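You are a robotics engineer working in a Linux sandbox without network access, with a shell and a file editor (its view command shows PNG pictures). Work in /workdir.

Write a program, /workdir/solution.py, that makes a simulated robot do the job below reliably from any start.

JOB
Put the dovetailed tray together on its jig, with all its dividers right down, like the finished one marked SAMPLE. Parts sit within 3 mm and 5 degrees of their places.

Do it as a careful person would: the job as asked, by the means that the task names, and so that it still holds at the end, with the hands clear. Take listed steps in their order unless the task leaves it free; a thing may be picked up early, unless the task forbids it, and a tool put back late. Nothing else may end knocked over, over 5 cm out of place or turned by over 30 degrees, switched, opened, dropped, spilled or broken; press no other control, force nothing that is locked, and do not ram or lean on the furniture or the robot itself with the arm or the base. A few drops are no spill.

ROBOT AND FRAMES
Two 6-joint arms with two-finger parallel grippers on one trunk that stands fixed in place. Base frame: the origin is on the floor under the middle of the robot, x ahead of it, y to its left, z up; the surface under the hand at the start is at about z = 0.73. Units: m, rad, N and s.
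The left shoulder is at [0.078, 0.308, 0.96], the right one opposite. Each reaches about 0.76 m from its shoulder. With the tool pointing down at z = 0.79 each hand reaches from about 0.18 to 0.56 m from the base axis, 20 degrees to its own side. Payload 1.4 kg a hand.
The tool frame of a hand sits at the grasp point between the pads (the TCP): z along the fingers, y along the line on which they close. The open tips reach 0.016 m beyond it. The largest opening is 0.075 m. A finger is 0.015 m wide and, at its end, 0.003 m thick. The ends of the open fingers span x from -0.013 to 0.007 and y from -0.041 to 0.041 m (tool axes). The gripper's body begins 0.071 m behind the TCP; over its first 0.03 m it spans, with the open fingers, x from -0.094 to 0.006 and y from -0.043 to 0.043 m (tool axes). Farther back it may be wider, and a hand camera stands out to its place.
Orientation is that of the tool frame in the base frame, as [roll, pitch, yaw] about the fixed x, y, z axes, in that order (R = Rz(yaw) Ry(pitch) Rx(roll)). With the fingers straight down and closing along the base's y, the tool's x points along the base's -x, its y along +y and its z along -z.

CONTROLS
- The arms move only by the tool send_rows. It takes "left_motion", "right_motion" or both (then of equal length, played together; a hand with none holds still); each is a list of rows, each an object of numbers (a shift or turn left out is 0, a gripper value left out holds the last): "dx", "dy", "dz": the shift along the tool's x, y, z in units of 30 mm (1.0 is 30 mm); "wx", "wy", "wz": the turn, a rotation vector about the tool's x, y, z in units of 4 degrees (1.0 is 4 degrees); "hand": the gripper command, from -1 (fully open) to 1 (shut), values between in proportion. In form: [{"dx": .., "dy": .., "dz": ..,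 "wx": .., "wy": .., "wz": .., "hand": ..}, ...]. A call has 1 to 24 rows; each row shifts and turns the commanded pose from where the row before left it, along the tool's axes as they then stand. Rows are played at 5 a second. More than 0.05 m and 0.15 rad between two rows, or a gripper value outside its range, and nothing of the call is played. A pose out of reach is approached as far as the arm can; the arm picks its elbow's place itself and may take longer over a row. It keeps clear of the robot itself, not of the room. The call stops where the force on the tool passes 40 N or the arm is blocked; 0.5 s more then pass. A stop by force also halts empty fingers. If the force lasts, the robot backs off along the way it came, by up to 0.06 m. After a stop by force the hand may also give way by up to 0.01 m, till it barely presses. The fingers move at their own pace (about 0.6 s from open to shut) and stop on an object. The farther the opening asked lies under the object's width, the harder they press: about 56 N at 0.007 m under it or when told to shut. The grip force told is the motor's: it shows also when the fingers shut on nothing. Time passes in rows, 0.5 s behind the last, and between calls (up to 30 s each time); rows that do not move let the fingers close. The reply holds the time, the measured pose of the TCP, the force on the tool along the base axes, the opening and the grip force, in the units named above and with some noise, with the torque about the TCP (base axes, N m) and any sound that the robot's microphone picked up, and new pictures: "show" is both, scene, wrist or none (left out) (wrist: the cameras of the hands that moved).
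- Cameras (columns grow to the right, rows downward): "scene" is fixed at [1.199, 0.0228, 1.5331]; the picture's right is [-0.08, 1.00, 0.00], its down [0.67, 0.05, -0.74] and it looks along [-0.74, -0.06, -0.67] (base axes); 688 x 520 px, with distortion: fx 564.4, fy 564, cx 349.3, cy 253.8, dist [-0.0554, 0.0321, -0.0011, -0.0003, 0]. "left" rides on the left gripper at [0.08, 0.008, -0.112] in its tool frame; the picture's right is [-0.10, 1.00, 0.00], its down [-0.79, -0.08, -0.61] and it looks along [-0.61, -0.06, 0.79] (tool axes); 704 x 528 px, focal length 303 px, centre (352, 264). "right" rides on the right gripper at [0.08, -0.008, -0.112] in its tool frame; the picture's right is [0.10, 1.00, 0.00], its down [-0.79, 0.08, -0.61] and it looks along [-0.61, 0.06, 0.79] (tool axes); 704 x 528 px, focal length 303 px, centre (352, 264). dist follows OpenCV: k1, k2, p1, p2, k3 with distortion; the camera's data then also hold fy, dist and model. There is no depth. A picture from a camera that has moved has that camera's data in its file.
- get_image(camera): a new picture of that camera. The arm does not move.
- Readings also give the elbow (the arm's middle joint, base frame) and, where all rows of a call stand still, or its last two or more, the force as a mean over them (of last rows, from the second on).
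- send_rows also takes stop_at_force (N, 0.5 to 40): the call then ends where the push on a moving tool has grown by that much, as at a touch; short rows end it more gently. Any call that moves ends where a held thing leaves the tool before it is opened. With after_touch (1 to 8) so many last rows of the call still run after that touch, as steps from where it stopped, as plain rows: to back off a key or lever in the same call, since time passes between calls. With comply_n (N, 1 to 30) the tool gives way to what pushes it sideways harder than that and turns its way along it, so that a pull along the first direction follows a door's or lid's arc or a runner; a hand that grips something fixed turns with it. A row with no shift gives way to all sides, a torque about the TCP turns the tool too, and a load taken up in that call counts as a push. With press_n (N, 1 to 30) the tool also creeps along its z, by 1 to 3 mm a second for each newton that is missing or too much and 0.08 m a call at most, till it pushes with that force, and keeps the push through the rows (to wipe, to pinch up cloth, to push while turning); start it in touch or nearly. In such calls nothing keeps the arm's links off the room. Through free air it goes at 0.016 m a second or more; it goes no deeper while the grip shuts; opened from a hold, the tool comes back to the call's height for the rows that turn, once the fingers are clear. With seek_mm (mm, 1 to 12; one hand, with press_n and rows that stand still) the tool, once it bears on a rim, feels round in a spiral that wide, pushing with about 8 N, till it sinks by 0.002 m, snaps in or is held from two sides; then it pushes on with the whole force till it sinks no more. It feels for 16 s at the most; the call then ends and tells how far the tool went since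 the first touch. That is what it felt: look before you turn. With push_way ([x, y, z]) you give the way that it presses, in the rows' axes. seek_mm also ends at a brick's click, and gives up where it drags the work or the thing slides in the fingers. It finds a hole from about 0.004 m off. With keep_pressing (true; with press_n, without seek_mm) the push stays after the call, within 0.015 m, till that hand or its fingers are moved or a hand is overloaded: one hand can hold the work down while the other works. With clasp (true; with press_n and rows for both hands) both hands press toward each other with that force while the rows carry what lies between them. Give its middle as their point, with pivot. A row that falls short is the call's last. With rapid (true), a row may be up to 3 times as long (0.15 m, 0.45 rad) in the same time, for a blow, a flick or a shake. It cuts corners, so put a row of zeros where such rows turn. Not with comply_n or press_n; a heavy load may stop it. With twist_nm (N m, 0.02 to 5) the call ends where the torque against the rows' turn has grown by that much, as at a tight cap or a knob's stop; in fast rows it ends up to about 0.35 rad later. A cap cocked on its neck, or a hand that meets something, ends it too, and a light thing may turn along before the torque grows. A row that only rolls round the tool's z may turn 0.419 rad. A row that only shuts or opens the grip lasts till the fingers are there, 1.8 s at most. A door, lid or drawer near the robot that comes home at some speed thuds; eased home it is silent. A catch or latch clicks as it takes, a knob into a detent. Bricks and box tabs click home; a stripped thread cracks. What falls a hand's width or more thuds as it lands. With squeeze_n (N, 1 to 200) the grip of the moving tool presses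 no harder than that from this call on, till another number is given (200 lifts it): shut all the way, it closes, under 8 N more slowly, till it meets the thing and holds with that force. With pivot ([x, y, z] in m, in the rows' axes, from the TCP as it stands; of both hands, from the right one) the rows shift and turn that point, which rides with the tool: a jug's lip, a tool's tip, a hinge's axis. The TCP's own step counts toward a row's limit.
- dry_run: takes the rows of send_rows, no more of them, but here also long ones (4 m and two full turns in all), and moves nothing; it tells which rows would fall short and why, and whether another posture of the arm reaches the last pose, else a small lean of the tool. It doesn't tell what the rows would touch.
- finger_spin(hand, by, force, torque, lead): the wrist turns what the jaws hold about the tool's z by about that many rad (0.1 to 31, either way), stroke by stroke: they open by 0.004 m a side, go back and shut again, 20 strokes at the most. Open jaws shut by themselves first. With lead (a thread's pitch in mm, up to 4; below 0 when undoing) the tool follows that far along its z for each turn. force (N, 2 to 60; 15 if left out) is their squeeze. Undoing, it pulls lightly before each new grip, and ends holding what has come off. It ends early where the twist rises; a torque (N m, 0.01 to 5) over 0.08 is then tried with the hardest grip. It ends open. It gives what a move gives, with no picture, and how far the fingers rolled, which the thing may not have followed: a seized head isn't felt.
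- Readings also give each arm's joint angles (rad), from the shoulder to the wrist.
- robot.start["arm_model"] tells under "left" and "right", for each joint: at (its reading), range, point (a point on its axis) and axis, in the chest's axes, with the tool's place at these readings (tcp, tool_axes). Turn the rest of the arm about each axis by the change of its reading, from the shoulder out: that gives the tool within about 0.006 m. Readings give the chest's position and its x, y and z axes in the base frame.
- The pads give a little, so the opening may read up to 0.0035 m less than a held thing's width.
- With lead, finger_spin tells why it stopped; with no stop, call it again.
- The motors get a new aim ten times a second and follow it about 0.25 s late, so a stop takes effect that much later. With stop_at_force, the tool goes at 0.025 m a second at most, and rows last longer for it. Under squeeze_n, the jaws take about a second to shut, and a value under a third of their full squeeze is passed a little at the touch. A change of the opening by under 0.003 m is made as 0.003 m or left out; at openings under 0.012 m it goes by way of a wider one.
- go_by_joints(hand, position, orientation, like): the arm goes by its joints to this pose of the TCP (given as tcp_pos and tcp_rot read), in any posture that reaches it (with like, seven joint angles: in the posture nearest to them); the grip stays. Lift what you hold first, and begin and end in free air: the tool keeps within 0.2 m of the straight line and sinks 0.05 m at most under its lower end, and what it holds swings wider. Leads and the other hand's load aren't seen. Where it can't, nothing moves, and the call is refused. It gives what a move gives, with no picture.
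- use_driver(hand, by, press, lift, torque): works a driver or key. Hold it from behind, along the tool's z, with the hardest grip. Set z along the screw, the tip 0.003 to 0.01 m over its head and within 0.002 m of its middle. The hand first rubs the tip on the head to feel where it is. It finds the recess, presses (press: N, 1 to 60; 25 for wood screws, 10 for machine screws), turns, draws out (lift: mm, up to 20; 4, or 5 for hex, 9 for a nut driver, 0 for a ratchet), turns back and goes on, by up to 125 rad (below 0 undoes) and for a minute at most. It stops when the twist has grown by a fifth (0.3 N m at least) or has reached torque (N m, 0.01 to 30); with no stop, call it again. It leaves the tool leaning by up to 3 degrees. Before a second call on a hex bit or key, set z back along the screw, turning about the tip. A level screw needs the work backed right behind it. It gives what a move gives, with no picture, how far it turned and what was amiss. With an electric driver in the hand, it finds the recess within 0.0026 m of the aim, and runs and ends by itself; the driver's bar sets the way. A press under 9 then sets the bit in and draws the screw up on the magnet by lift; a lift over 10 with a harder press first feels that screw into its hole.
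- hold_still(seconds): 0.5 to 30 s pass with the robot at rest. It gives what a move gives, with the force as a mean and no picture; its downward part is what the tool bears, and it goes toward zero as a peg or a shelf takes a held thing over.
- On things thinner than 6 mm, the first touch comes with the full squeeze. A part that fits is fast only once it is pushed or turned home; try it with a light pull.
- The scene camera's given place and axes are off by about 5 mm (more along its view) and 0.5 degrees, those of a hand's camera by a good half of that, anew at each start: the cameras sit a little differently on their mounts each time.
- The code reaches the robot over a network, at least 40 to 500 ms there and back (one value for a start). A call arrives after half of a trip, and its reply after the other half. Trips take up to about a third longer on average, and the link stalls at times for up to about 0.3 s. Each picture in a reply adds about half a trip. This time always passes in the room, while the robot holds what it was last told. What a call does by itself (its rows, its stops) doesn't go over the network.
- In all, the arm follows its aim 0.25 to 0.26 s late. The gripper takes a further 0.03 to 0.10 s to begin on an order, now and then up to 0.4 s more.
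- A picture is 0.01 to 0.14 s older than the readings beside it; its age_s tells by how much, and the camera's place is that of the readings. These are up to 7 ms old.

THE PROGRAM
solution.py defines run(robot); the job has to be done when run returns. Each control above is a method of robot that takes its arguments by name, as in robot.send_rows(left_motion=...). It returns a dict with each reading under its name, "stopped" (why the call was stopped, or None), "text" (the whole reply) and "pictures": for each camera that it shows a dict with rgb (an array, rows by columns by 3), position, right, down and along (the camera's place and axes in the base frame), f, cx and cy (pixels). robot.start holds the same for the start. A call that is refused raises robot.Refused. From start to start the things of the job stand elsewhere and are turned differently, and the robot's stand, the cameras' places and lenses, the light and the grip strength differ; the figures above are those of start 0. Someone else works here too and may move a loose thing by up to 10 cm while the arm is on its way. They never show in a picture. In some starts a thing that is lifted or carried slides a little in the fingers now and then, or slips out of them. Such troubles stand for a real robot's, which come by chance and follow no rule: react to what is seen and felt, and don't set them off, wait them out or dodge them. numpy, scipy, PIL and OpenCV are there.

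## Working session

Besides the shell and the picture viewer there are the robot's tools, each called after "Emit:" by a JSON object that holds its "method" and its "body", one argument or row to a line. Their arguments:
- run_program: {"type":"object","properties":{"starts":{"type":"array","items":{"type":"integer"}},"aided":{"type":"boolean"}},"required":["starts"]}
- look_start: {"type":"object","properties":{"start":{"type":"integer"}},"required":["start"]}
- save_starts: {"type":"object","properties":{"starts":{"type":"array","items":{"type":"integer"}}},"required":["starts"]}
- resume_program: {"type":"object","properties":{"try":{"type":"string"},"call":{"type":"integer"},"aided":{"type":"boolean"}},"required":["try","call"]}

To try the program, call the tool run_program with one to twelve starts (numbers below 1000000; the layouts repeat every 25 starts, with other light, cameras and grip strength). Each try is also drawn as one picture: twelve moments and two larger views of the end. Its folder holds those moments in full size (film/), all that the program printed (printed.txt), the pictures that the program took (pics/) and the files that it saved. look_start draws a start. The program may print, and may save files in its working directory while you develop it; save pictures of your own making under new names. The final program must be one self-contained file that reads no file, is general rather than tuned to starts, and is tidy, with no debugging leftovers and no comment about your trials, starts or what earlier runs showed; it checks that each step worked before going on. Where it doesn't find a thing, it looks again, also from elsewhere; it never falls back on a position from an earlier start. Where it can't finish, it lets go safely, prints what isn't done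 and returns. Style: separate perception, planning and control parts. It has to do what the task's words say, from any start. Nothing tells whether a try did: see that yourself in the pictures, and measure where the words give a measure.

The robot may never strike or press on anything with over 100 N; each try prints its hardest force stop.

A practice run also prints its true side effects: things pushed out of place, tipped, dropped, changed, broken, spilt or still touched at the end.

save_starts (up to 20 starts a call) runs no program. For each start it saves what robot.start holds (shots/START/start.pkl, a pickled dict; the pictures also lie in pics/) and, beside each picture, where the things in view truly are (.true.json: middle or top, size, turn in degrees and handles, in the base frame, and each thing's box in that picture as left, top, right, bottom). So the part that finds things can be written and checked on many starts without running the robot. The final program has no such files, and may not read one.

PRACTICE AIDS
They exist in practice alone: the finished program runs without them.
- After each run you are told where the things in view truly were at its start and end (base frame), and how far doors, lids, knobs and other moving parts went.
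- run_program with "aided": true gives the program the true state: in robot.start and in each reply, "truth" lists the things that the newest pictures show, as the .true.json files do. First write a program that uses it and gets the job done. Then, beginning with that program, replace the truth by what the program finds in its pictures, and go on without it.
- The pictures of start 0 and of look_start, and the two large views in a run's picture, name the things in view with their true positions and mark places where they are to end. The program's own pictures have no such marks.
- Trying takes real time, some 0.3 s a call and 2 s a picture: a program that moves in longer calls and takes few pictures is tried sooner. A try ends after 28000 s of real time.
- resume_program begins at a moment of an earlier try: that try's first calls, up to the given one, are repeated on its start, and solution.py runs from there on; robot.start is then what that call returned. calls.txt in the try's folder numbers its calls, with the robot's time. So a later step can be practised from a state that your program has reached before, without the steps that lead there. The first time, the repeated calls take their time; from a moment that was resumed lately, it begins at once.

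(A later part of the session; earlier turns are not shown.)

```bash
cd /workdir && cat src/f_plan.py src/g_arm.py
```

```text
from e_world import *


# ============================================================================
# Planning: grasps, set-downs and routes
# ============================================================================

TRAVEL_HEIGHT = 82 * MM  # over the board, for the lowest point of a hand or its load
JAW_ROOM = 20 * MM       # how much wider than a part the fingers open round it
RELEASE_ROOM = 14 * MM   # and to let it go
FINGERTIP = np.array([-2, 0, 16]) * MM

Grasp = namedtuple("Grasp", "tool cost")           # the tool's pose in the part's frame
Stop = namedtuple("Stop", "pose lean short cost")  # a place for a part, its lean there, and how far above it is let go
Leg = namedtuple("Leg", "hand grasp stop cost")


def grasps(kind):
    """Pinches on the two faces, along the top edge and tilted within the part's plane."""
    found = []
    for along in (0, -36, -44, 41, -76, -86):
        if abs(along) * MM > kind.length / 2 - 15 * MM:
            continue
        for facing, tilt, depth in itertools.product((0, math.pi), range(-14, 43, 7), (13, 9)):
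            tool = spin(z=facing) @ shift(along * MM, 0, kind.height - depth * MM) @ spin(y=math.pi - tilt * DEG)
            overhang = (along * MM) ** 2 * kind.length * kind.thickness * 1e5
            cost = overhang + ((tilt - 14) / 30) ** 2 + (0.3 if depth < 13 else 0) + (0.5 if along > 0 else 0)
            cost += 1.5 if tilt > 35 else 0
            found.append(Grasp(tool @ shift(x=3 * MM), cost))
    return found


def arrival(stop):
    """The pose in which a part is let go at a stop."""
    return stop.pose @ shift(z=stop.short - SIDE.sink) @ spin(x=stop.lean) @ shift(z=SIDE.sink)


def on_table(kind):
    """Places for a part on the table before the jig."""
    return [spot(-165, 0, -20 - kind.shape.low[2] / MM, degrees) for degrees in (60, 90, 120, -60, -90, -120)]


def set_downs(kind):
    """Places where a part stands safely while it is gripped anew, each with a cost."""
    places = []
    if kind is SIDE:  # across a near corner of the bottom, with the tenons hanging free
        for sign, degrees, flip in itertools.product((-1, 1), (35, 45, 55, 65), (0, 180)):
            c, s = math.cos(degrees * DEG), math.sin(degrees * DEG)
            places.append((spot(55 * c - 4 * s - 89, sign * (131 - 55 * s + 4 * c), 12, sign * degrees + flip), 0.0))
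    if kind is END:  # on the bottom, or on the table
        places += [(spot(-10, 0, 12, degrees), 0.0) for degrees in (60, 90, 120, -60, -90, -120)]
        places += [(local, 0.5) for local in on_table(kind)]
    return places


class Planner:
    """Chooses which part goes to a seat, and by which hands and grasps."""

    def __init__(self, world, calibrations):
        self.world, self.calibrations = world, calibrations
        self.mishaps = dict.fromkeys(HANDS, 0)  # of each hand at the present seat

    def strain(self, hand, tool, exact=False):
        """Cost of working at a pose and above it: it grows toward the end of the arm's reach."""
        calibration = self.calibrations[hand]
        model, least = calibration if exact else calibration.kinematics, 1.0
        for lift in (0.0, 0.06):
            least = min(least, calibration.kinematics.margin(model.inverse(shift(z=lift) @ tool)))
            if least < (0.06 if exact else 0.02):
                return math.inf
        return 40 * max(0.0, 0.28 - least) ** 2 / max(0.5, min(1.0, least / 0.15))

    def _effort(self, hand, part, tool):
        """Cost of having a hand round a part at a pose of the tool: its strain, and its nearness to other things."""
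        cost = self.strain(hand, tool, exact=True)
        if cost == math.inf:
            return cost
        gap = clearance(gripper_solids(tool, part.kind.thickness + JAW_ROOM), self.world.resting(but=part))
        return math.inf if gap < 2 * MM else cost + max(0.0, 5 - gap / MM) / 4

    def best_leg(self, part, start, stops, tries=12):
        """The cheapest way to carry a part from a pose to one of some stops in one grip, or None."""
        rough = []
        for hand, grasp in itertools.product(HANDS, grasps(part.kind)):
            cost = self.mishaps[hand] + grasp.cost + self.strain(hand, start @ grasp.tool)
            if cost < math.inf:
                rough += [Leg(hand, grasp, stop, cost + stop.cost + self.strain(hand, arrival(stop) @ grasp.tool))
                          for stop in stops]
        best, checked = None, 0
        for leg in sorted(rough, key=lambda leg: leg.cost):
            if leg.cost == math.inf or checked >= tries or (best and leg.cost > best.cost + 0.5):
                break
            cost = self.mishaps[leg.hand] + leg.grasp.cost + leg.stop.cost
            for place in (start, arrival(leg.stop)):
                if cost < math.inf:
                    cost += self._effort(leg.hand, part, place @ leg.grasp.tool)
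            if cost < math.inf:
                checked += 1
                if not best or cost < best.cost:
                    best = leg._replace(cost=cost)
        return best

    def stops_at(self, seat):
        """The ways to leave a part in a seat; a side that is hard to reach may go in leaning toward the robot."""
        place = self.world.seat_pose(seat)
        if seat.kind is SIDE:
            toward_robot = -math.copysign(1, place[:2, 1] @ -place[:2, 3])
            return [Stop(place, toward_robot * degrees * DEG, short * MM, (degrees / 6) ** 2)
                    for degrees, short in ((0, 0), (3, 0), (6, 0), (9, 2), (12, 3.5), (15, 4.5))]
        return [Stop(place @ spin(z=flip), 0.0, short * MM, short / 20)
                for flip in ((0, math.pi) if seat.kind.reversible else (0,)) for short in (0, 8, 16)]

    def route(self, seat, parts):
        """The part for a seat and the legs that take it there, or None."""
        stops, routes = self.stops_at(seat), []
        for part in parts:
            leg = self.best_leg(part, part.world, stops)
            if leg:
                routes.append((leg.cost, part, [leg]))
        if min((route[0] for route in routes), default=math.inf) > 4:
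            for local, cost in set_downs(seat.kind):
                place = self.world.bottom.world @ local
                others = [body for body in self.world.resting() if body is not self.world.bottom and body not in parts]
                if clearance([(seat.kind.shape, place)], others) < 3.5 * MM:
                    continue
                second = self.best_leg(parts[0], place, stops, tries=4)
                for part in parts if second else ():
                    first = self.best_leg(part, part.world, [Stop(place, 0.0, 0.0, cost)], tries=4)
                    if first:
                        routes.append((3 + first.cost + second.cost, part, [first, second]))
        return min(routes, key=lambda route: route[0])[1:] if routes else None

    def refuges(self, hand, part):
        """Free places where a hand can leave the part that it holds, the best first, each with its depth."""
        places = [(slot @ spin(z=flip), RACK_DEPTH, 0.0)
                  for kind, slot in SLOTS if kind is part.kind for flip in (0, math.pi)]
        places += [(local, 0.0, 1 + cost) for local, cost in set_downs(part.kind)]
        places += [(local, 0.0, 20.0) for local in on_table(part.kind)]
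        others, found = [body for body in self.world.resting() if body in self.world.parts], []
        for local, depth, cost in places:
            place = self.world.jig.world @ local
            if clearance([(part.shape, place)], others) > 3.5 * MM:
                found.append((cost + self._effort(hand, part, place @ inverse(part.local)), local, depth))
        return [refuge[1:] for refuge in sorted(found, key=lambda refuge: refuge[0]) if refuge[0] < math.inf]

    def pressure_point(self, part):
        """The hand that best presses on a part's top edge, and its tool's pose in the part's frame."""
        choices = []
        for hand, grasp in itertools.product(HANDS, grasps(part.kind)):
            tool = shift(grasp.tool[0, 3], 0, part.kind.height) @ pose(rotation=grasp.tool[:3, :3]) @ shift(*-FINGERTIP)
            choices.append((grasp.cost + self.strain(hand, part.world @ tool), hand, tool))
        return min(choices, key=lambda choice: choice[0])[1:]

    def lookout(self, hand, point, yaw=0.0, tilt=15 * DEG):
        """A pose of the tool, as near as the arm gets, from which a hand's camera overlooks a point."""
        x, y, _ = point - self.calibrations[hand].kinematics.points[SWING]
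        facing = shift(*point[:2], TABLE_HEIGHT + 0.15) @ spin(z=math.atan2(y, x))
        for back in np.arange(0.0, 0.3, 0.02):
            tool = facing @ shift(x=-0.08 - back) @ spin(z=yaw) @ spin(y=math.pi - tilt - 1.5 * back)
            if self.strain(hand, tool, exact=True) < 1:
                break
        return tool
from f_plan import *


# ============================================================================
# Control: moving a soft arm whose joints stick
# ============================================================================

STIFFNESS = np.array([60.0, 52.0, 50.0, 4.5, 5.5, 5.5])         # N m per rad
FRICTION = np.array([8.0, 25.0, 13.0, 14.0, 13.0, 11.0]) * 1e-3  # how far a joint's aim has to lead it (rad)
DRIFT = np.array([0.7, 1.0, 1.0, 1.2, 1.0, 1.0]) * 1e-3          # how far the middle of that band wanders (rad)
SCATTER = np.array([1.8, 4.5, 6.0, 4.0, 2.5, 2.5]) * 1e-3        # how far a joint tends to miss (rad)
BACKLASH = np.array([3.0, 0.8, 0.3, 1.5, 1.4, 0.7]) * 1e-3       # how far a motor turns before its joint does (rad)
OPEN = 0.075


class Interrupted(Exception):
    """A move ended before its last row."""


class Friction:
    """Learns the middle and the half width of the band within which each joint stays put."""

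    def __init__(self):
        self.band = np.column_stack([np.zeros(6), FRICTION])
        self.variance = np.array([np.diag([6 * d, 0.3 * f]) ** 2 for d, f in zip(DRIFT, FRICTION)])

    def lead(self, way):
        return self.band[:, 0] + way * self.band[:, 1]

    def learn(self, way, lag, travel):
        for joint, usual in enumerate(FRICTION):
            self.variance[joint] += np.diag([(1 + 3 * min(travel, 1)) * DRIFT[joint], 0.04 * usual]) ** 2
            if way[joint]:
                sense, variance = np.array([1, way[joint]]), self.variance[joint]
                doubt = sense @ variance @ sense + SCATTER[joint] ** 2
                surprise = np.clip(lag[joint] - sense @ self.band[joint], -2.5 * doubt ** 0.5, 2.5 * doubt ** 0.5)
                self.band[joint] += variance @ sense / doubt * surprise
                self.band[joint, 1] = np.clip(self.band[joint, 1], 0.4 * usual, 2 * usual)
                self.variance[joint] -= np.outer(variance @ sense, sense @ variance) / doubt


class Arm:
    """Drives one arm joint by joint, making up for its friction and its softness.

    A push is a list of (force in the base frame, point in the tool's frame) that the tool is to exert.
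    """

    def __init__(self, robot, name):
        self.robot, self.name = robot, name
        self.kinematics = Kinematics(robot.start, name)
        self.calibration = Calibration(self.kinematics)
        self.friction = Friction()
        self.lens = apply(inverse(read_tool(robot.start, name)), robot.start["pictures"][name]["position"])
        self.burden = []
        self.urge = np.zeros(6)
        self.q = self.aim = self.kinematics.read(robot.start, name)
        self._take(robot.start)

    def _take(self, reply):
        self.reply = reply
        self.motors = self.kinematics.read(reply, self.name)
        self.q = np.clip(self.q, self.motors - BACKLASH, self.motors + BACKLASH)
        self.opening = reply[self.name + "_grip_width"]

    @property
    def tool(self):
        return self.calibration.forward(self.q)

    def _strain(self, q, push=()):
        """How far the aims have to lie beyond the joints to bear the load and to exert a push."""
        tool, points, axes = self.kinematics.chain(q)
        torque = sum(np.cross(axes, apply(tool, point) - points) @ force for force, point in [*self.burden, *push])
        return torque / STIFFNESS - np.eye(6)[SHOULDER] * 0.03 * (self._stretch(q) - 0.25)

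    def _stretch(self, q):
        points = self.kinematics.chain(q)[1]
        return np.linalg.norm((points[PITCH] - points[SHOULDER])[:2])

    def _drag(self, q):
        """Each joint's friction as a share of its usual one; the shoulder's grows as the arm stretches."""
        return 1 + np.eye(6)[SHOULDER] * 1.75 * (self._stretch(q) - 0.4)

    def _learn(self, way, travel):
        self.friction.learn(way * self._drag(self.q), self.aim - self.q - self._strain(self.q), travel)

    def aim_for(self, q, way=0, push=()):
        return q + self.friction.lead(way * self._drag(q)) + self._strain(q, push)

    def jump(self, q):
        """Goes through free air by an absolute command, so that the rows start from a known aim again."""
        target = self.kinematics.forward(q)
        self._take(self.robot.go_by_joints(hand=self.name, position=target[:3, 3].tolist(),
                                           orientation=Rotation.from_matrix(target[:3, :3]).as_euler("xyz").tolist(),
                                           like=np.insert(q, 2, 0.0).tolist()))
        self.aim = q

    def play(self, aims, opening=None):
        """Sends joint aims as rows."""
        rows, last = [], self.kinematics.forward(self.aim)
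        for aim in aims:
            aim = np.clip(aim, *self.kinematics.limits.T)
            aim[ELBOW] = max(aim[ELBOW], self.kinematics.straight + 0.1)
            step = offset(last, self.kinematics.forward(aim))
            count = int(max(np.linalg.norm(step[:3]) / 0.045, np.linalg.norm(step[3:]) / 0.135)) + 1
            for q in np.linspace(self.aim, aim, count + 1)[1:]:
                target = self.kinematics.forward(q)
                step, last = offset(last, target) / spread(30, 4), target
                rows.append(dict(zip(("dx", "dy", "dz", "wx", "wy", "wz"), step.tolist())))
                if opening is not None:
                    rows[-1]["hand"] = float(np.clip(1 - 2 * opening / OPEN, -1, 1))
            self.aim = aim
        for first in range(0, len(rows), 24):
            self._take(self.robot.send_rows(**{self.name + "_motion": rows[first:first + 24]}))
            dev.log("play", self.name, self.aim.copy(), self.q.copy(), {k: v for k, v in self.reply.items() if k != "pictures"})  #DEV
            if self.reply["stopped"]:
                dev.say("STOPPED", first, len(rows), self.reply["stopped"])  #DEV
                self.aim = self.motors
                raise Interrupted(self.reply["stopped"])

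    def picture(self):
        reply = self.robot.get_image(camera=self.name)
        dev.truth(reply)  #DEV
        return reply["pictures"][self.name]

    def at_rest(self, picture):
        """Whether the arm still stood for a picture where it was last read; if not, it is read anew."""
        crept = np.linalg.norm(apply(read_tool(self.reply, self.name), self.lens) - picture["position"]) > 1.3 * MM
        if crept:
            dev.say("    crept")  #DEV
            self._take(self.robot.hold_still(seconds=0.5))
        return not crept

    def grip(self, opening):
        """Lets the joints come to rest, then moves the fingers."""
        self.play([self.aim_for(self.q)] * 2)
        self.play([self.aim] * 4, opening)

    def follow(self, path, opening=None, free=True, push=()):
        """Moves along a list of joint angles, one row each. A move that may touch something teaches nothing."""
        start, aims = self.q, []
        way, anchor = np.zeros(6), self.q.copy()
        for i, q in enumerate(path):
            ahead = path[min(i + 1, len(path) - 1)]
            moving = np.abs(ahead - anchor) > 0.6 * SCATTER
            way = np.where(moving, np.sign(ahead - anchor), way)
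            anchor = np.where(moving, q, anchor)
            aims.append(self.aim_for(q, way, push))
        self.play(aims + aims[-1:], opening)
        self.urge = np.zeros(6)
        if free:
            moved = np.abs(self.q - start)
            self._learn(way * (moved > 2 * SCATTER), moved.max())
        dev.say(f"  follow {self.name} n={len(path)} miss {dev.mr(self.q - path[-1])} F {self.reply[self.name + '_wrist_force']} mid {dev.mr(self.friction.band[:, 0])} half {dev.mr(self.friction.band[:, 1])}")  #DEV

    def step(self, change, free=True, push=(), rows=1):
        """Moves some joints by small angles and lets the others rest; a joint that has stuck is urged on harder."""
        way, before = np.sign(change), self.q
        self.urge *= self.urge * way > 0
        aim = self.aim_for(self.q + change, 0.9 * way, push) + self.urge
        self.play([*np.linspace(self.aim, aim, rows + 1)[1:], aim])
        stuck = (self.q - before) * way < np.minimum(0.3 * np.abs(change), 0.001)
        self.urge = np.where(stuck, self.urge + way * SCATTER, 0 if free else self.urge)
        if free:
            self._learn(way, 0.0)
        dev.say(f"    step {dev.vec(change, [1000] * 6)} got {dev.vec(self.q - before, [1000] * 6)} urge {dev.mr(self.urge)} mid {dev.mr(self.friction.band[:, 0])} half {dev.mr(self.friction.band[:, 1])}")  #DEV

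    def bear(self, pushes):
        """Exerts a series of pushes, one row each, from where the joints stand."""
        idle = self._strain(self.q)
        self.play([self.aim_for(self.q, np.clip((self._strain(self.q, push) - idle) / (0.5 * FRICTION), -1, 1), push)
                   for push in pushes])

    def line_to(self, goal, pace=8 * MM):
        """Joint angles along the straight line to given ones."""
        a, b = self.kinematics.forward(self.q), self.kinematics.forward(goal)
        gap = offset(a, b)
        count = int(max(np.linalg.norm(gap[:3]), 0.2 * np.linalg.norm(gap[3:])) / pace) + 1
        return [self.kinematics.inverse(blend(a, b, (i + 1) / count)) for i in range(count - 1)] + [goal]

    def arc_to(self, goal, solids, height):
        """Joint angles that ease to given ones, raised at the shoulder where the tool's solids would pass too low."""
        span = np.abs(goal - self.q) * (16, 16, 12, 12, 12, 11)
        shares = np.linspace(0, 1, int(span.max()) + 3)[1:-1]
        path = []
        for share in (1 - np.cos(shares * math.pi)) / 4 + shares / 2:
            q = self.q + share * (goal - self.q)
            tool = self.calibration.forward(q)
            lacking = height - lowest([(shape, tool @ place) for shape, place in solids])
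            q[SHOULDER] += max(0.0, lacking) / self.kinematics.jacobian(q)[2, SHOULDER]
            path.append(q)
        return path + [goal]

    def correction(self, error_of, joints=range(6)):
        """Joint changes that best undo an error, a function of the tool's pose that is given in tolerances.

        Each joint that moves adds its scatter, so the fewest and steadiest joints are used.
        """
        tool = self.tool
        error = error_of(tool)
        effect = np.array([error_of(pose(tool[:3, 3] + c[:3], turn(c[3:]) @ tool[:3, :3])) - error
                           for c in self.kinematics.jacobian(self.q).T * 1e-3]).T / 1e-3
        leverage = (effect ** 2).sum(0)
        noise, doubt = leverage * SCATTER ** 2, leverage * 0.2 ** 2 + 1 / 0.05 ** 2
        best = (math.inf, np.zeros(6))
        for size in range(1, len(joints) + 1):
            for used in map(list, itertools.combinations(joints, size)):
                part = effect[:, used]
                change = np.linalg.solve(part.T @ part + np.diag(doubt[used]), -part.T @ error)
                cost = ((error + part @ change) ** 2).sum() + 0.3 * noise[used].sum() + doubt[used] @ change ** 2
                if cost < best[0]:
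                    best = (cost, np.zeros(6))
                    best[1][used] = change
        return best[1]
```

```bash
cd /workdir && cat src/h_pilot.py src/i_landing.py
```

```text
from g_arm import *


# ============================================================================
# Control: moving a hand by sight
# ============================================================================

class Failed(Exception):
    """A step didn't work."""


class Pilot:
    """Moves one hand about the jig, and keeps it and the world up to date from pictures."""

    def __init__(self, robot, world, name):
        self.robot, self.world, self.name = robot, world, name
        self.arm, self.hand = Arm(robot, name), world.hands[name]
        self.side = 1 if name == "left" else -1
        self.home = self.arm.kinematics.inverse(shift(0.3, 0.42 * self.side, 0.9) @ spin(y=math.pi))
        self.parked, self.blind = False, 0
        self.partner = None

    def update(self):
        for pilot in (self, self.partner):
            pilot.hand.move(pilot.arm.tool, pilot.arm.opening)

    def overview(self):
        reply = self.robot.get_image(camera="scene")
        dev.truth(reply)  #DEV
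        return reply["pictures"]["scene"]

    def look(self, twice=False, doubted=None, span=STRAYED):
        """Learns from the hand's camera where the hand and the parts are; `twice` adds the scene camera."""
        if self.hand.held and not self.holding():
            raise Failed("the part has slipped from the fingers")
        for _ in range(3):
            overview = self.overview() if twice or doubted else None
            picture = self.arm.picture()
            if self.arm.at_rest(picture):
                break
        self.update()
        before = self.arm.tool  #DEV
        dev.snapshot(self.world, self.name, picture, overview, doubted)  #DEV
        evidence = self.world.track(self.name, picture, overview, doubted, span)
        self.blind = 0 if evidence else self.blind + 1
        if self.blind > 2:
            raise Failed("the hand's camera has lost the jig")
        if evidence:
            self.arm.calibration.add(self.arm.q, self.hand.tool.world)
            dev.looked(self, evidence, doubted or self.hand.held, offset(before, self.hand.tool.world), globals())  #DEV
        return evidence

    def sees(self, part, span=None):
        """Whether a look bears a part out where it is expected or, given a span, anywhere within that."""
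        evidence = self.look() if span is None else self.look(doubted=part, span=span)
        return bool(evidence) and evidence.support(part) > POOR

    def solids(self):
        """The solids of the hand and of what it holds, in the tool's frame."""
        held = self.hand.held
        return gripper_solids(np.eye(4), self.arm.opening) + ([(held.shape, held.local)] if held else [])

    def raised(self, tool):
        """The pose straight above one at which the hand and its load clear everything on the jig."""
        low = lowest([(shape, tool @ place) for shape, place in self.solids()])
        return shift(z=max(0.0, self.world.jig.world[2, 3] + TRAVEL_HEIGHT - low)) @ tool

    def joints_for(self, tool):
        q = self.arm.calibration.inverse(tool)
        if self.arm.kinematics.margin(q) < -0.05:
            raise Failed("a pose is out of reach")
        return q

    def slide(self, tool, pace=8 * MM, free=True, push=()):
        self.arm.follow(self.arm.line_to(self.joints_for(tool), pace), free=free, push=push)

    def rise(self, free=True):
        self.arm.follow(self.arm.line_to(self.arm.calibration.inverse(self.raised(self.arm.tool))), free=free)

    def swing(self, goal, opening=None):
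        self.parked = False
        self.arm.follow(self.arm.arc_to(goal, self.solids(), self.world.jig.world[2, 3] + TRAVEL_HEIGHT), opening)

    def travel(self, tool, opening=None):
        self.partner.park()
        self.swing(self.joints_for(tool), opening)

    def park(self):
        if not self.parked:
            self.swing(self.home)
            self.parked = True

    def withdraw(self):
        """Takes the hand home from wherever it has got to, with the part that it may still hold."""
        if self.hand.held and not self.holding():
            self.release()
        if not self.parked:
            if not self.hand.held:
                self.arm.grip(max(self.arm.opening, 20 * MM))
            self.rise(free=False)
            self.park()
        self.arm.jump(self.home)
        self.blind = 0

    def steer(self, error_of, rounds=4):
        """Steps the joints until an error, a function of the tool's pose given in tolerances, is within one."""
        for _ in range(rounds):
            error = error_of(self.arm.tool)
            dev.say(f"    err {dev.vec(error, [1] * 9)}")  #DEV
            if np.abs(error).max() < 0.8:
                return
            self.arm.step(self.arm.correction(error_of))

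    def reach(self, part, tool, lift, tolerance, leeway):
        """Looks and steers by turns till the tool is at a pose in a part's frame, or straight above that."""
        def error_of(place):
            stand = upright(part.world) if part.world[2, 2] > 0.99 else part.world
            return offset(shift(z=lift) @ stand @ tool, place) / tolerance

        for _ in range(3):
            if not self.sees(part) and lift and not self.sees(part, STRAYED):
                raise Failed("the part isn't where it was")
            if np.abs(error_of(self.arm.tool)).max() < 1:
                break
            self.steer(error_of)
        dev.say(f"    aligned {dev.vec(error_of(self.arm.tool), [1] * 9)}")  #DEV
        if np.abs(error_of(self.arm.tool)).max() > leeway:
            raise Failed("the hand doesn't get to the part")

    def hover(self, part, tool, opening):
        """Brings the hand straight over a pose in a part's frame."""
        above = self.raised(part.world @ tool)
        self.travel(above, opening)
        self.reach(part, tool, max(1 * MM, above[2, 3] - (part.world @ tool)[2, 3]), spread((12, 6, 12), (3, 4, 3)), 2)

    def holding(self):
        """Whether the jaws stand as wide as the held part is thick."""
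        return self.hand.held is not None and -3.5 * MM < self.arm.opening - self.hand.held.kind.thickness < 2 * MM

    def pick(self, part, grasp):
        """Grips a part and lifts it clear."""
        self.hover(part, grasp.tool, part.kind.thickness + JAW_ROOM)
        self.slide(part.world @ grasp.tool)
        self.reach(part, grasp.tool, 0.0, spread((2.5, 2, 2.5), (1.5, 2, 1.2)), 3)
        local = between_pads(inverse(self.arm.tool) @ part.world)
        self.arm.grip(0.0)
        dev.say(f"  gripped {self.arm.opening * 1000:.1f} {self.arm.reply[self.name + '_finger_force']}")  #DEV
        self.hand.held = part
        if not self.holding():
            self.hand.held = None
            raise Failed("the fingers missed the part")
        part.parent, part.local = self.hand.tool, local
        part.expect(self.hand.tool, IN_HAND)
        self.arm.burden = [(np.array([0, 0, part.kind.weight]), apply(local, (0, 0, part.kind.height / 2)))]
        self.rise(free=False)
        self.look(twice=True)

    def release(self):
        part, self.arm.burden = self.hand.held, []
        self.update()
        part.expect(self.world.bottom, UNSURE)
        self.hand.held = None
        self.arm.grip(part.kind.thickness + RELEASE_ROOM)

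    def lay_down(self):
        """Lowers the held part onto the table below the hand, and lets it go."""
        low = lowest([(shape, self.arm.tool @ place) for shape, place in self.solids()])
        self.slide(shift(z=TABLE_HEIGHT - 3 * MM - low) @ self.arm.tool, free=False)
        self.release()
        self.parked = False

    def press(self, part, tool, home):
        """Presses a part down to its home pose with the shut fingers, from a pose of the tool in its frame."""
        self.hover(part, tool, 0.0)
        self.slide(shift(z=6 * MM) @ part.world @ tool)
        self.reach(part, tool, 6 * MM, spread((3, 1.2, 4), (3, 4, 3)), 2)
        self.slide(home @ tool, 3 * MM, False, [(np.array([0, 0, -4.0]), FINGERTIP)])
        self.rise(free=False)
        self.arm.grip(part.kind.thickness + JAW_ROOM)
from h_pilot import *


class Landing:
    """Lowers a held part onto a stop, or by `sink` into it, dragging it over the rim where it misses."""

    HOVER = 6 * MM
    ENDS = np.array([-1, 1])

    def __init__(self, pilot, stop, sink):
        self.pilot, self.arm, self.part = pilot, pilot.arm, pilot.hand.held
        self.stop, self.sink, self.reach = stop, sink, self.part.kind.reach
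        self.bias = 0.0  # how far along itself the part is aimed off the middle

    def tool_at(self, height):
        return shift(z=height) @ arrival(self.stop()._replace(short=0.0)) @ inverse(self.part.local)

    def misfit(self, tool):
        """How far the foot is off: along itself, across at either end, in height at either end, and in lean."""
        stop, foot = self.stop(), shift(z=self.part.shape.low[2])
        x, y, z, lean, pitch, yaw = offset(stop.pose @ foot, tool @ self.part.local @ foot @ spin(x=-stop.lean))
        return x, y + yaw * self.reach * self.ENDS, z - self.sink - pitch * self.reach * self.ENDS, lean

    def _foot(self, where):
        """The point of the foot at a place between its ends (-1 to 1), in the tool's frame."""
        return apply(self.part.local, (where * self.reach, 0, 0))

    def _force(self, along, across, down, where):
        return self.stop().pose[:3, :3] @ (along, across, -down), self._foot(where)

    def _motion(self, where):
        """How a point of the foot moves with each joint, in the stop's axes."""
        point = apply(self.arm.tool, self._foot(where))
        return self.stop().pose[:3, :3].T @ self.arm.kinematics.jacobian(self.arm.q, point)[:3]

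    def _down(self, distance):
        """Lowers the part by the shoulder alone, which moves it more steadily than all joints together do."""
        return -np.eye(6)[SHOULDER] * distance / self._motion(0)[2, SHOULDER]

    def _error_in_air(self, tool):
        along, across, heights, lean = self.misfit(tool)
        drift = self._motion(0) @ self._down(heights.mean())
        return np.r_[(along + drift[0] - self.bias) / 1.2, (across + drift[1]) / 0.8, (heights[0] - heights[1]) / 4,
                     (heights.mean() - self.HOVER) / 5, lean / DEG * MM / 2] / MM / (1 if self.sink else 2.5)

    def _error_on_rim(self, tool):
        along, across, heights, lean = self.misfit(tool)
        return np.r_[(along - self.bias) / 0.5, across / 0.3, (heights[0] - heights[1]) / 6, lean / DEG * MM / 2] / MM

    def _look(self, twice=False):
        self.pilot.look(twice)
        along, across, heights, lean = self.misfit(self.arm.tool)
        dev.say(f"  land: lat {dev.vec([along, *across], [1000] * 3)} h {dev.vec(heights, [1000] * 2)} roll {lean / DEG:.1f} b {self.bias * 1000:.1f}")  #DEV
        return along, across, heights

    def _drag(self, along, across, bearing, stuck):
        """Draws the foot over the rim toward the mouth, the harder the longer it has stuck."""
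        change = self.arm.correction(self._error_on_rim, (SWING, PITCH, ROLL, TWIST))
        rise = (self._motion(bearing) @ change)[2]
        wedged = stuck % 2 and rise < -0.4 * MM
        force = 0.04 if wedged else 0.04 + 0.15 * stuck
        forward = np.clip((self.bias - along) / MM, -1, 1) * force
        push = [self._force(forward, np.clip(-2 * miss / MM, -1, 1) * force, 0, end)
                for miss, end in zip(across, self.ENDS)]
        dev.say(f"    drag {stuck} bearing {bearing} wedged {bool(wedged)}")  #DEV
        self.arm.step(change + self._down(rise if wedged else 4 * MM), False, push, rows=4)

    def _work_in(self, bearing, tries):
        """Presses where the foot bears, and rocks it from side to side."""
        rock, press = 0.3 + 0.25 * tries, 1.8 + 0.4 * tries
        dev.say(f"    work in {bearing} {tries}")  #DEV
        self.arm.bear([[self._force(0, rock * sway, press * min(1.0, (row + 1) / 3), bearing)]
                       for row, sway in enumerate((0, 0.5, 1, 0.5, -0.5, -1, -0.5, 0, 0))])

    def _touch_down(self, twice):
        """Steers the part over the mouth and lowers it; returns how it has come to rest."""
        steers = drops = 0
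        while True:
            along, across, heights = self._look(twice and not steers + drops)
            if heights.min() < (0.8 + 0.4 * drops) * MM or steers + drops > 10:
                return along, across, heights
            if np.abs(self._error_in_air(self.arm.tool)[:4]).max() > 1 + 0.25 * steers:
                steers += 1
                self.pilot.steer(self._error_in_air)
            else:
                drop = self._down(heights.max() + (4 + 4 * drops) * MM)
                drops += 1
                self.arm.follow([self.arm.q + drop * share for share in (0.25, 0.5, 0.75, 1)], free=False)

    def _enter(self, along, across, heights):
        """Gets both ends into the mouth; False if the part has gone astray or doesn't go in."""
        enough = min(3 * MM, 0.6 * (self.sink - self.stop().short))
        before, stuck, tries, pressed = np.full(3, math.inf), 0, 0, False
        for _ in range(14):
            if max(abs(along), np.abs(across).max()) > (3 if heights.min() < -3.5 * MM else 5) * MM:
                return False
            if heights.max() < -enough:
                return True
            if tries > 3:
                return False
            stuck = stuck + 1 if np.abs(np.r_[along, across] - before).max() < 0.4 * MM else max(0, stuck - 1)
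            before, sunk = np.r_[along, across], heights < -1.8 * MM
            on_rim = (heights > -2.2 * MM) & (heights < 0.8 * MM)
            bearing = self.ENDS[on_rim].mean() if on_rim.any() else 0.0
            in_line = ((np.abs(across) < 0.8 * MM) | sunk).all()
            if in_line and sunk.sum() == 1 and on_rim[~sunk].all() and np.ptp(heights) > 1.2 * MM:
                lower = self.ENDS[sunk][0]  # the end on the rim lies too far out
                self.bias = lower * np.clip(lower * along + 0.8 * MM, 0, 1.4 * MM)
            elif in_line and pressed and not sunk.any():
                self.bias = 0.6 * MM * (-1) ** tries
            ready = sunk.all() or in_line and not pressed and (abs(along - self.bias) < 0.9 * MM or stuck > 1)
            if ready:
                self._work_in(bearing, tries)
                tries += 1
            else:
                self._drag(along, across, bearing, stuck)
            pressed = ready
            along, across, heights = self._look()
        return False

    def _push_home(self):
        """Sinks the part as far as its stop asks; False if it turns out not to be in its seat."""
        short = self.stop().short
        for force in (0.0 if short else 1.0, 2.5, 5.0):
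            if self.misfit(self.arm.tool)[2].max() + self.sink < (short + 3 * MM if short else 1.5 * MM):
                break
            self.pilot.slide(self.tool_at(short - 1 * MM), 5 * MM, False, [self._force(0, 0, force, 0)])
            along, across, _ = self._look()
            if max(abs(along), np.abs(across).max()) > 3 * MM:
                return False
        return True

    def run(self):
        self.pilot.travel(self.pilot.raised(self.tool_at(self.sink)))
        self.pilot.look(twice=True)
        for attempt in range(8):
            if attempt:
                lift = self.HOVER - self.misfit(self.arm.tool)[2].min()
                self.pilot.slide(shift(z=lift) @ self.arm.tool, 5 * MM, False)
                self.bias /= 2
            self.pilot.slide(self.tool_at(self.sink + self.HOVER + 2 * MM))
            along, across, heights = self._touch_down(twice=attempt > 0)
            landed = heights.min() < 2.5 * MM
            if landed and (not self.sink or self._enter(along, across, heights) and self._push_home()):
                return
            dev.say("  !! landing again")  #DEV
        raise Failed("it doesn't go in")
```

```bash
cd /workdir && cat src/j_job.py; cat dev/devlog.py; cat dev/o.sh dev/l.sh dev/s.sh; ls runs dev
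```

```text
from i_landing import *


# ============================================================================
# The job
# ============================================================================

ATTEMPTS = 8
SEATED = spread((2, 2.5, 2), (3.5, 1, 1))  # how far off a part may seem and still count as seated


class Assembler:
    """Fills the seats in their order, checks each step, and takes stock after any that fails."""

    def __init__(self, robot):
        self.world = World(robot.start)
        self.pilots = {name: Pilot(robot, self.world, name) for name in HANDS}
        for pilot, partner in itertools.permutations(self.pilots.values()):
            pilot.partner = partner
        self.planner = Planner(self.world, {name: pilot.arm.calibration for name, pilot in self.pilots.items()})
        self.troubles = (Failed, Interrupted, robot.Refused, np.linalg.LinAlgError)
        self.prepared = False

    def find_jig(self):
        """Looks for the jig with the scene camera, and failing that from each hand."""
        self.pilots["left"].update()
        if any(self.world.oversee(self.pilots["left"].overview()) for _ in range(3)):
            return
        for pilot, y in itertools.product(self.pilots.values(), (0.1, 0.2)):
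            pilot.travel(self.planner.lookout(pilot.name, self.world.jig.world[:3, 3] + (0, pilot.side * y, 0)))
            pilot.update()
            if self.world.find_jig(pilot.arm.picture(), pilot.hand.camera, spread(8, 3)):
                return
        raise Failed("the jig isn't to be seen")

    def prepare(self):
        """Finds the jig, and learns how each hand and its camera truly stand."""
        for pilot in self.pilots.values():
            pilot.arm.jump(pilot.home)
            pilot.parked = True
        self.find_jig()
        for pilot in self.pilots.values():
            for y in (0.3, 0.22, 0.38):
                pilot.travel(shift(0.27, y * pilot.side, 0.84) @ spin(y=math.pi + 10 * DEG), 0.04)
                pilot.update()
                if self.world.learn_mount(pilot.name, pilot.arm.picture()):
                    break
            dev.say("mount", pilot.name, dev.vec(offset(pilot.hand.nominal, pilot.hand.tool.local)))  #DEV
            for y, yaw, tilt in ((0.2, -10, 20), (0.1, 50, 10)):
                point = apply(self.world.jig.world, (0, pilot.side * y, 0))
                pilot.travel(self.planner.lookout(pilot.name, point, pilot.side * yaw * DEG, tilt * DEG))
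                pilot.look()
        self.prepared = True

    def misplacement(self, pilot, part, place, play=IN_SEAT):
        """Looks how far a part's upper half is off a place that it should stand at; None if it isn't seen there."""
        part.expect(self.world.bottom, play, inverse(self.world.bottom.world) @ place)
        rest, upper = part.rest, shift(z=0.7 * part.kind.height)
        span = STRAYED if play is STANDING else TIPPED if part.kind is SIDE else STUCK
        if not any(pilot.sees(part, span) for _ in range(2)):
            return None
        dev.say(f"  check {dev.vec(offset(rest @ upper, part.local @ upper))}")  #DEV
        return offset(rest @ upper, part.local @ upper)

    def stand_up(self, pilot, part, stop):
        """Tips a side that was put in at a lean upright, with the finger that it leans on."""
        way, begin = math.copysign(1, stop.lean), pilot.arm.tool
        finger = -math.copysign(1, way * begin[:3, 1] @ stop.pose[:3, 1])
        tip = np.array([0, finger * pilot.arm.opening / 2, 12 * MM])
        goal = apply(inverse(stop.pose) @ begin, tip)

        def error_of(tool):
            miss = np.r_[apply(inverse(stop.pose) @ tool, tip) - goal, offset(begin, tool)[3:]]
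            return miss / spread((4, 1.2, 4), (8, 4, 2))

        for beyond in (0.5, 3, 6):
            goal[1] = way * (beyond * MM - part.kind.thickness / 2)
            pilot.steer(error_of, 3)
            error = self.misplacement(pilot, part, stop.pose)
            if error is None or error[3] * way < SEATED[3]:
                return

    def confirm(self, pilot, part, seat):
        """Makes sure that a part is right down in a seat, pressing on it if it stands high."""
        if part.kind.reversible and self.world.in_seat_frame(part, seat)[0, 0] < 0:
            part.local = part.local @ spin(z=math.pi)
        for presses in range(3):
            place = self.world.bottom.world @ seat.spot
            error = self.misplacement(pilot, part, place)
            if dev.once("press " + seat.name): error = np.eye(6)[2] * 0.01  #DEV
            if error is not None and (np.abs(error) < SEATED).all():
                part.expect(self.world.bottom, IN_SEAT, seat.spot)
                part.seat = seat
                return
            if error is None or abs(error[3]) > SEATED[3] or presses == 2:
                raise Failed(f"the {seat.name} isn't seated")
            dev.say("  !! press")  #DEV
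            hand, tool = self.planner.pressure_point(part)
            pilot = self.pilots[hand]
            pilot.press(part, tool, place)

    def set_down(self, pilot, local, depth=0.0):
        """Stands the held part at a place on the jig, or in a slot of some depth there."""
        part = pilot.hand.held
        Landing(pilot, lambda: Stop(self.world.jig.world @ local, 0.0, 0.0, 0.0), depth).run()
        pilot.release()
        pilot.rise()
        place = upright(part.world, (self.world.jig.world @ local)[2, 3])
        if self.misplacement(pilot, part, place, STANDING) is None:
            raise Failed(f"the {part.kind.name} doesn't stand where it was put")

    def insert(self, pilot, seat, stop):
        """Puts the held part into a seat."""
        part = pilot.hand.held
        flip = spin(z=0 if (inverse(stop.pose) @ self.world.seat_pose(seat))[0, 0] > 0 else math.pi)
        landing = Landing(pilot, lambda: stop._replace(pose=self.world.seat_pose(seat) @ flip), seat.kind.sink)
        landing.run()
        pilot.release()
        if abs(stop.lean) > SEATED[3]:
            error = self.misplacement(pilot, part, landing.stop().pose)
            if error is not None and error[3] * math.copysign(1, stop.lean) > SEATED[3]:
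                self.stand_up(pilot, part, landing.stop())
        pilot.rise()
        self.confirm(pilot, part, seat)

    def fill(self, seat):
        """Brings a part to a seat; one that has already left its rack comes first."""
        parts = [part for part in self.world.parts if part.kind is seat.kind and not part.seat]
        route = self.planner.route(seat, [part for part in parts if part.parent is not self.world.jig] or parts)
        if not route:
            raise Failed(f"no hand can bring the {seat.name}")
        part, legs = route
        for leg in legs:
            dev.say(f"== {seat.name if leg is legs[-1] else 'set down'} {leg.hand} cost {leg.cost:.1f} grasp {dev.vec(offset(np.eye(4), leg.grasp.tool))} lean {leg.stop.lean / DEG:.0f} short {leg.stop.short}")  #DEV
            pilot = self.pilots[leg.hand]
            self.planner.mishaps[leg.hand] += 1
            pilot.pick(part, leg.grasp)
            if dev.once("fail " + seat.name): raise Failed("injected")  #DEV
            if leg is legs[-1]:
                self.insert(pilot, seat, leg.stop)
            else:
                self.set_down(pilot, inverse(self.world.jig.world) @ leg.stop.pose)
            self.planner.mishaps[leg.hand] -= 1
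        self.planner.mishaps = dict.fromkeys(HANDS, 0)

    def overlook(self, point, other_hand=False):
        """Sends the nearer hand, or the other one, to look down on a point."""
        pilot = self.pilots["left" if (point[1] > 0) != other_hand else "right"]
        pilot.travel(self.planner.lookout(pilot.name, point), 0.04)
        return pilot

    def relocate(self, part):
        """Finds a part that isn't where it is expected, looking from both sides if need be."""
        last = part.world
        for other_hand in (False, True):
            pilot = self.overlook(last[:3, 3], other_hand)
            for span in (STRAYED, MOVED):
                part.put(last)
                part.expect(part.parent, part.play)
                if pilot.sees(part, span):
                    return
        raise Failed(f"a {part.kind.name} is lost or has fallen over")

    def survey(self):
        """Looks over the tray and the racks, and finds every part that has left its place."""
        points = apply(self.world.jig.world, [(0, y, 0) for y in (-0.26, 0, 0.26)])
        loose = [part for part in self.world.parts if not self.world.pinned(part)]
        nearest = [np.linalg.norm(points - part.world[:3, 3], axis=1).argmin() for part in loose]
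        for i in sorted(set(nearest)):
            evidence = self.overlook(points[i]).look()
            for part in itertools.compress(loose, np.equal(nearest, i)) if evidence else ():
                dev.say(f"    survey {part.kind.name} {evidence.support(part):.2f}/{evidence.amount(part):.0f}")  #DEV
                if evidence.support(part) < POOR and (evidence.amount(part) > 20 or part.play is UNSURE):
                    part.seat = None
                    self.relocate(part)
        for seat, part in itertools.product(self.world.vacant(), loose):
            if not part.seat and self.world.stands_in(part, seat):
                with contextlib.suppress(Failed):
                    self.confirm(self.overlook(part.world[:3, 3]), part, seat)

    def free_hands(self):
        """Takes both hands home, and stands a part that one still holds in a free place."""
        for pilot in self.pilots.values():
            pilot.withdraw()
        self.find_jig()
        for pilot in self.pilots.values():
            for refuge in self.planner.refuges(pilot.name, pilot.hand.held)[:3] if pilot.hand.held else ():
                if pilot.hand.held:
                    dev.say("== put back", pilot.name, "cost", dev.vec(offset(np.eye(4), refuge[0])))  #DEV
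                    with contextlib.suppress(Failed):
                        self.set_down(pilot, *refuge)
                    pilot.rise(free=False)
            if pilot.hand.held:
                raise Failed("there is no place for the part in the hand")

    def work(self):
        for attempt in range(ATTEMPTS):
            try:
                if not self.prepared:
                    self.prepare()
                elif attempt:
                    self.free_hands()
                    self.survey()
                for seat in self.world.vacant():
                    dev.save(self, globals(), SEATS.index(seat))  #DEV
                    self.fill(seat)
                self.survey()
                if not self.world.vacant():
                    return
            except self.troubles as trouble:
                print(f"Trouble: {trouble}")
                dev.say("  !! trouble", trouble)  #DEV

    def leave(self):
        """Ends with both hands empty and clear of the jig."""
        if any(hand.held for hand in self.world.hands.values()):
            with contextlib.suppress(*self.troubles):
                self.free_hands()
        for pilot in self.pilots.values():
            with contextlib.suppress(*self.troubles):
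                pilot.withdraw()
                if pilot.hand.held:
                    pilot.lay_down()
                    pilot.withdraw()


def run(robot):
    dev.start(robot)  #DEV
    job = Assembler(robot)
    job.prepared = dev.restore(job, globals())  #DEV
    job.work = dev.guard(job.work)  #DEV
    job.work()
    job.leave()
    missing = [seat.name for seat in job.world.vacant()]
    print("Not done: " + ", ".join(missing) if missing else "The tray is assembled.")
    dev.end()  #DEV
import pickle,os,time,traceback,numpy as np
ON=False;N=0;LOG=[];robot=None;T0=time.time();TRUTH=[];JIG=None;CK=None;SNAP=None
def start(r):
    """On a resumed try, puts the original start back and returns the checkpoint."""
    global ON,robot,CK,NOW,JIG
    ON=True;robot=r;os.makedirs('dbg',exist_ok=True);CK=None
    if r.start['clock']>1:
        path=open('/workdir/dev/resume.txt').read().strip()
        NOW=r.start;CK=pickle.load(open(path,'rb'));r.start=pickle.load(open(os.path.dirname(path)+'/start.pkl','rb'))
    pickle.dump(r.start,open('start.pkl','wb'))
    th=things(r.start.get('truth'))
    s=[t['centre'] for t in th if t['name']=='tray side']
    if s: JIG=np.array([s[0][0]-.03,max(c[1] for c in s)-.34,.75])
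def things(t):
    if not t: return []
    if isinstance(t,dict): t=t['things'] if 'things' in t else [x for v in t.values() for x in things(v)]
    return t
def truth(reply):
    global TRUTH
    if N==0: say('keys',list(reply))
    try:
        t=things(reply.get('truth'))
        if t: TRUTH=t
    except Exception: say(traceback.format_exc())
def state(w):
    fr=[w.jig,w.bottom,w.scene_camera]+w.parts+[f for h in w.hands.values() for f in (h.camera,h.tool,*h.fingers)]
    return dict(local=[f.local for f in fr],parts=[(fr.index(p.parent),p.rest,p.play,p.seat and p.seat.name) for p in w.parts],
                hands={n:(h.sightings,w.parts.index(h.held) if h.held else None) for n,h in w.hands.items()})
def load(w,S,g):
    w.overseen=True
    fr=[w.jig,w.bottom,w.scene_camera]+w.parts+[f for h in w.hands.values() for f in (h.camera,h.tool,*h.fingers)]
    for f,l in zip(fr,S['local']): f.local=l
    for p,(par,rest,play,seat) in zip(w.parts,S['parts']):
        p.parent=fr[par];p.rest=rest;p.play=next((g[k] for k in ('IN_RACK','IN_SEAT','IN_HAND','STANDING','UNSURE') if np.array_equal(g[k],play)),play)
        p.seat=next((s for s in g['SEATS'] if s.name==seat),None)
    for n,h in w.hands.items():
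        h.sightings,i=S['hands'][n];h.held=None if i is None else w.parts[i]
def pack(p):
    import cv2
    return p and {**{k:v for k,v in p.items() if k!='rgb'},'rgb':cv2.imencode('.jpg',np.asarray(p['rgb']),[1,96,cv2.IMWRITE_JPEG_SAMPLING_FACTOR,cv2.IMWRITE_JPEG_SAMPLING_FACTOR_444])[1]}
def unpack(p):
    import cv2
    return p and {**p,'rgb':cv2.imdecode(p['rgb'],1)}
def snapshot(w,name,picture,overview,doubted):
    global SNAP
    if ON: SNAP=dict(state=state(w),name=name,picture=pack(picture),overview=pack(overview),doubted=w.parts.index(doubted) if doubted else None,truth=TRUTH,jig=JIG)
def save(job,g,tag):
    S=dict(state=state(job.world),pilots={n:(p.parked,p.arm.aim,p.arm.q,p.arm.opening,p.arm.friction.__dict__,{k:v for k,v in p.arm.calibration.__dict__.items() if k!='kinematics'}) for n,p in job.pilots.items()})
    pickle.dump(S,open(f'ck_{tag}.pkl','wb'));say(f'CHECKPOINT {tag} t={max(p.arm.reply["clock"] for p in job.pilots.values()):.1f} real={time.time()-T0:.0f}')
def restore(job,g):
    if not CK: return False
    load(job.world,CK['state'],g)
    for n,p in job.pilots.items():
        a=p.arm;p.parked,a.aim,a.q,a.opening,f,c=CK['pilots'][n];a.friction.__dict__.update(f);a.calibration.__dict__.update(c)
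    p.update();return True
def say(*a):
    if ON=='print': print(*a)
    elif ON:
        with open('dev.txt','a') as f: print(*a,file=f)
def vec(v,k=(1000,1000,1000,57.3,57.3,57.3)): return '['+' '.join(f'{x*y:.1f}' for x,y in zip(v,k))+']'
def mr(v): return '['+' '.join(f'{x*1000:.0f}' for x in v)+']'
def log(*a):
    if ON: LOG.append(a)
def error(w,part,TRUTH,JIG):
    """estimate minus truth, in the part's axes: centre (mm), yaw (deg); then estimated and true tilt"""
    if JIG is None or not part: return None
    P=np.linalg.inv(w.jig.world)@part.world;c=(P@np.r_[(part.shape.low+part.shape.high)/2,1])[:3]
    ts=[t for t in TRUTH if t['name'].endswith(part.kind.name)]
    if not ts: return None
    t=min(ts,key=lambda t:np.linalg.norm(np.array(t['centre'])-JIG-c))
    d=P[:3,:3].T@(c-(np.array(t['centre'])-JIG));yaw=(np.degrees(np.arctan2(P[1,0],P[0,0]))-t['yaw']+45)%90-45
    return np.r_[d*1000,yaw,np.degrees(np.arccos(min(1,P[2,2]))),t.get('tilt',0)]
def looked(p,ev,part,surprise,g):
    w=p.world;s=f"  pic {N} t={p.arm.reply['clock']:.0f} {ev.support(*w.resting()):.2f}/{ev.amount(*w.resting()):.0f} surprise {vec(surprise)}"
    if part:
        s+=f" part {ev.support(part):.2f}/{ev.amount(part):.0f} {vec(g['offset'](part.rest,part.local))}"
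        try:
            e=error(w,part,TRUTH,JIG)
            if e is not None: s+=' ERR '+vec(e,[1]*6)
        except Exception: say(traceback.format_exc())
    say(s);log("look",p.name,p.arm.q.copy(),p.hand.tool.world,N)
def seen(name,views,ev,tag):
    global N,LAST,SNAP
    if not ON: return
    N+=1;out=[];i=0
    for view,o in zip(views,ev.outlines):
        _,uv,_,_=view.locate(o.bodies,o.owner,o.points,o.tangents)
        out.append((pack({'rgb':view.rgb})['rgb'] if SNAP is None or len(out) else None,uv.astype('f4'),ev.found[i:i+len(uv)]));i+=len(uv)
    LAST=dict(SNAP or {},views=out);SNAP=None
    if ON is True: pickle.dump(LAST,open(f'dbg/{N:03d}.pkl','wb'))
    if tag: say(f'  pic {N} {name} {tag} {ev.support(*ev.outlines[0].bodies):.2f}')
def crash():
    say('!! CRASH',traceback.format_exc());print('crash',traceback.format_exc()[-300:])
def end():
    if ON: pickle.dump(LOG,open('log.pkl','wb'))

def guard(f):
    def g():
        try: f()
        except Exception: crash()
    return g
FAULTS=open('/workdir/dev/faults.txt').read().split('\n') if os.path.exists('/workdir/dev/faults.txt') else []
def once(name):
    if name in FAULTS:
        FAULTS.remove(name);return True
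#!/bin/bash
# o.sh RUN... : one line per leg
for r in "$@"; do echo "## $r $(grep CHECK /workdir/runs/$r/dev.txt | tail -1)"; grep -E "^==|land:|!!|check|STOP|lost|crept" /workdir/runs/$r/dev.txt | awk '/^==/{if(h)print h, n, c; h=$2" "$3" "$4" "$5" "$6; sub(/ cost.*/,"",h); n=0;c=""} /land:/{n++} /landing again/{c=c"A";next} /crept/{c=c"c";next} /moved/{c=c"M";next} /!!|STOP|lost/{c=c" |"$0} END{print h,n,c}' | sed 's/  */ /g; s/divider //; s/set down/down/' | cut -c1-200 | paste -sd';' ; done
#!/bin/bash
# l.sh RUN 'part pattern' : compact landing log of a leg
d=/workdir/runs/$1
awk -v pat="$2" '/^==/{f=($0 ~ pat)} f' $d/dev.txt | grep -E "^==|pic|land:|check|work in|drag|crept|STOP|lost|!!|gripped" | sed -E 's/  pic ([0-9]+) t=[0-9]+ ([0-9.]+)\/[0-9]+ surprise \[[^]]*\]/#\1 \2/; s/ part / /; s/  land: lat/  L/; s/roll/r/; s/0\.0/0/g' | awk '/^#/{if(p)print p; p=$0; next} /^  L/{print p $0; p=""; next} {if(p)print p; p=""; print}' | cut -c1-170
#!/bin/bash
# s.sh RUN N : last N key lines
d=/workdir/runs/$1; [ -d $d ] || d=$(ls -d /workdir/runs/$1* | head -1)
grep -E "CHECK|==|land:|check|work in|STOP|lost|!!" $d/dev.txt | cut -c1-150 | sed 's/  land: lat//; s/roll/r/' | tail -${2:-30}
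dev:
__pycache__
arm0.py
ba0.py
cad0.py
creep.py
crops.py
devlog.py
f1.py
f2.py
f3.py
f4.py
f5.py
f6.py
f7.py
f8.py
f9.py
fallback_015.py
faults.txt
fing.py
fit0.py
fit1.py
k1.py
k2.py
k3.py
k4.py
kin0.py
l.sh
mont.py
names.py
o.sh
p0.json
rp.py
s.sh
show.py
stops.py
sup.py
t1.py
t2.py
t_jig.py
t_seek.py
tr.py
v.py
vis0.py
zoom.py

runs:
003_start3
004_start3
005_start0
006_start0
006_start1
007_start3
008_start3
009_start3
010_start3
010_start5
011_start5
012_start0
012_start14
012_start2
012_start3
012_start6
012_start9
013_start14
013_start2
014_start25
014_start28
014_start30
014_start34
015_start104
015_start110
016_start121
016_start126
```

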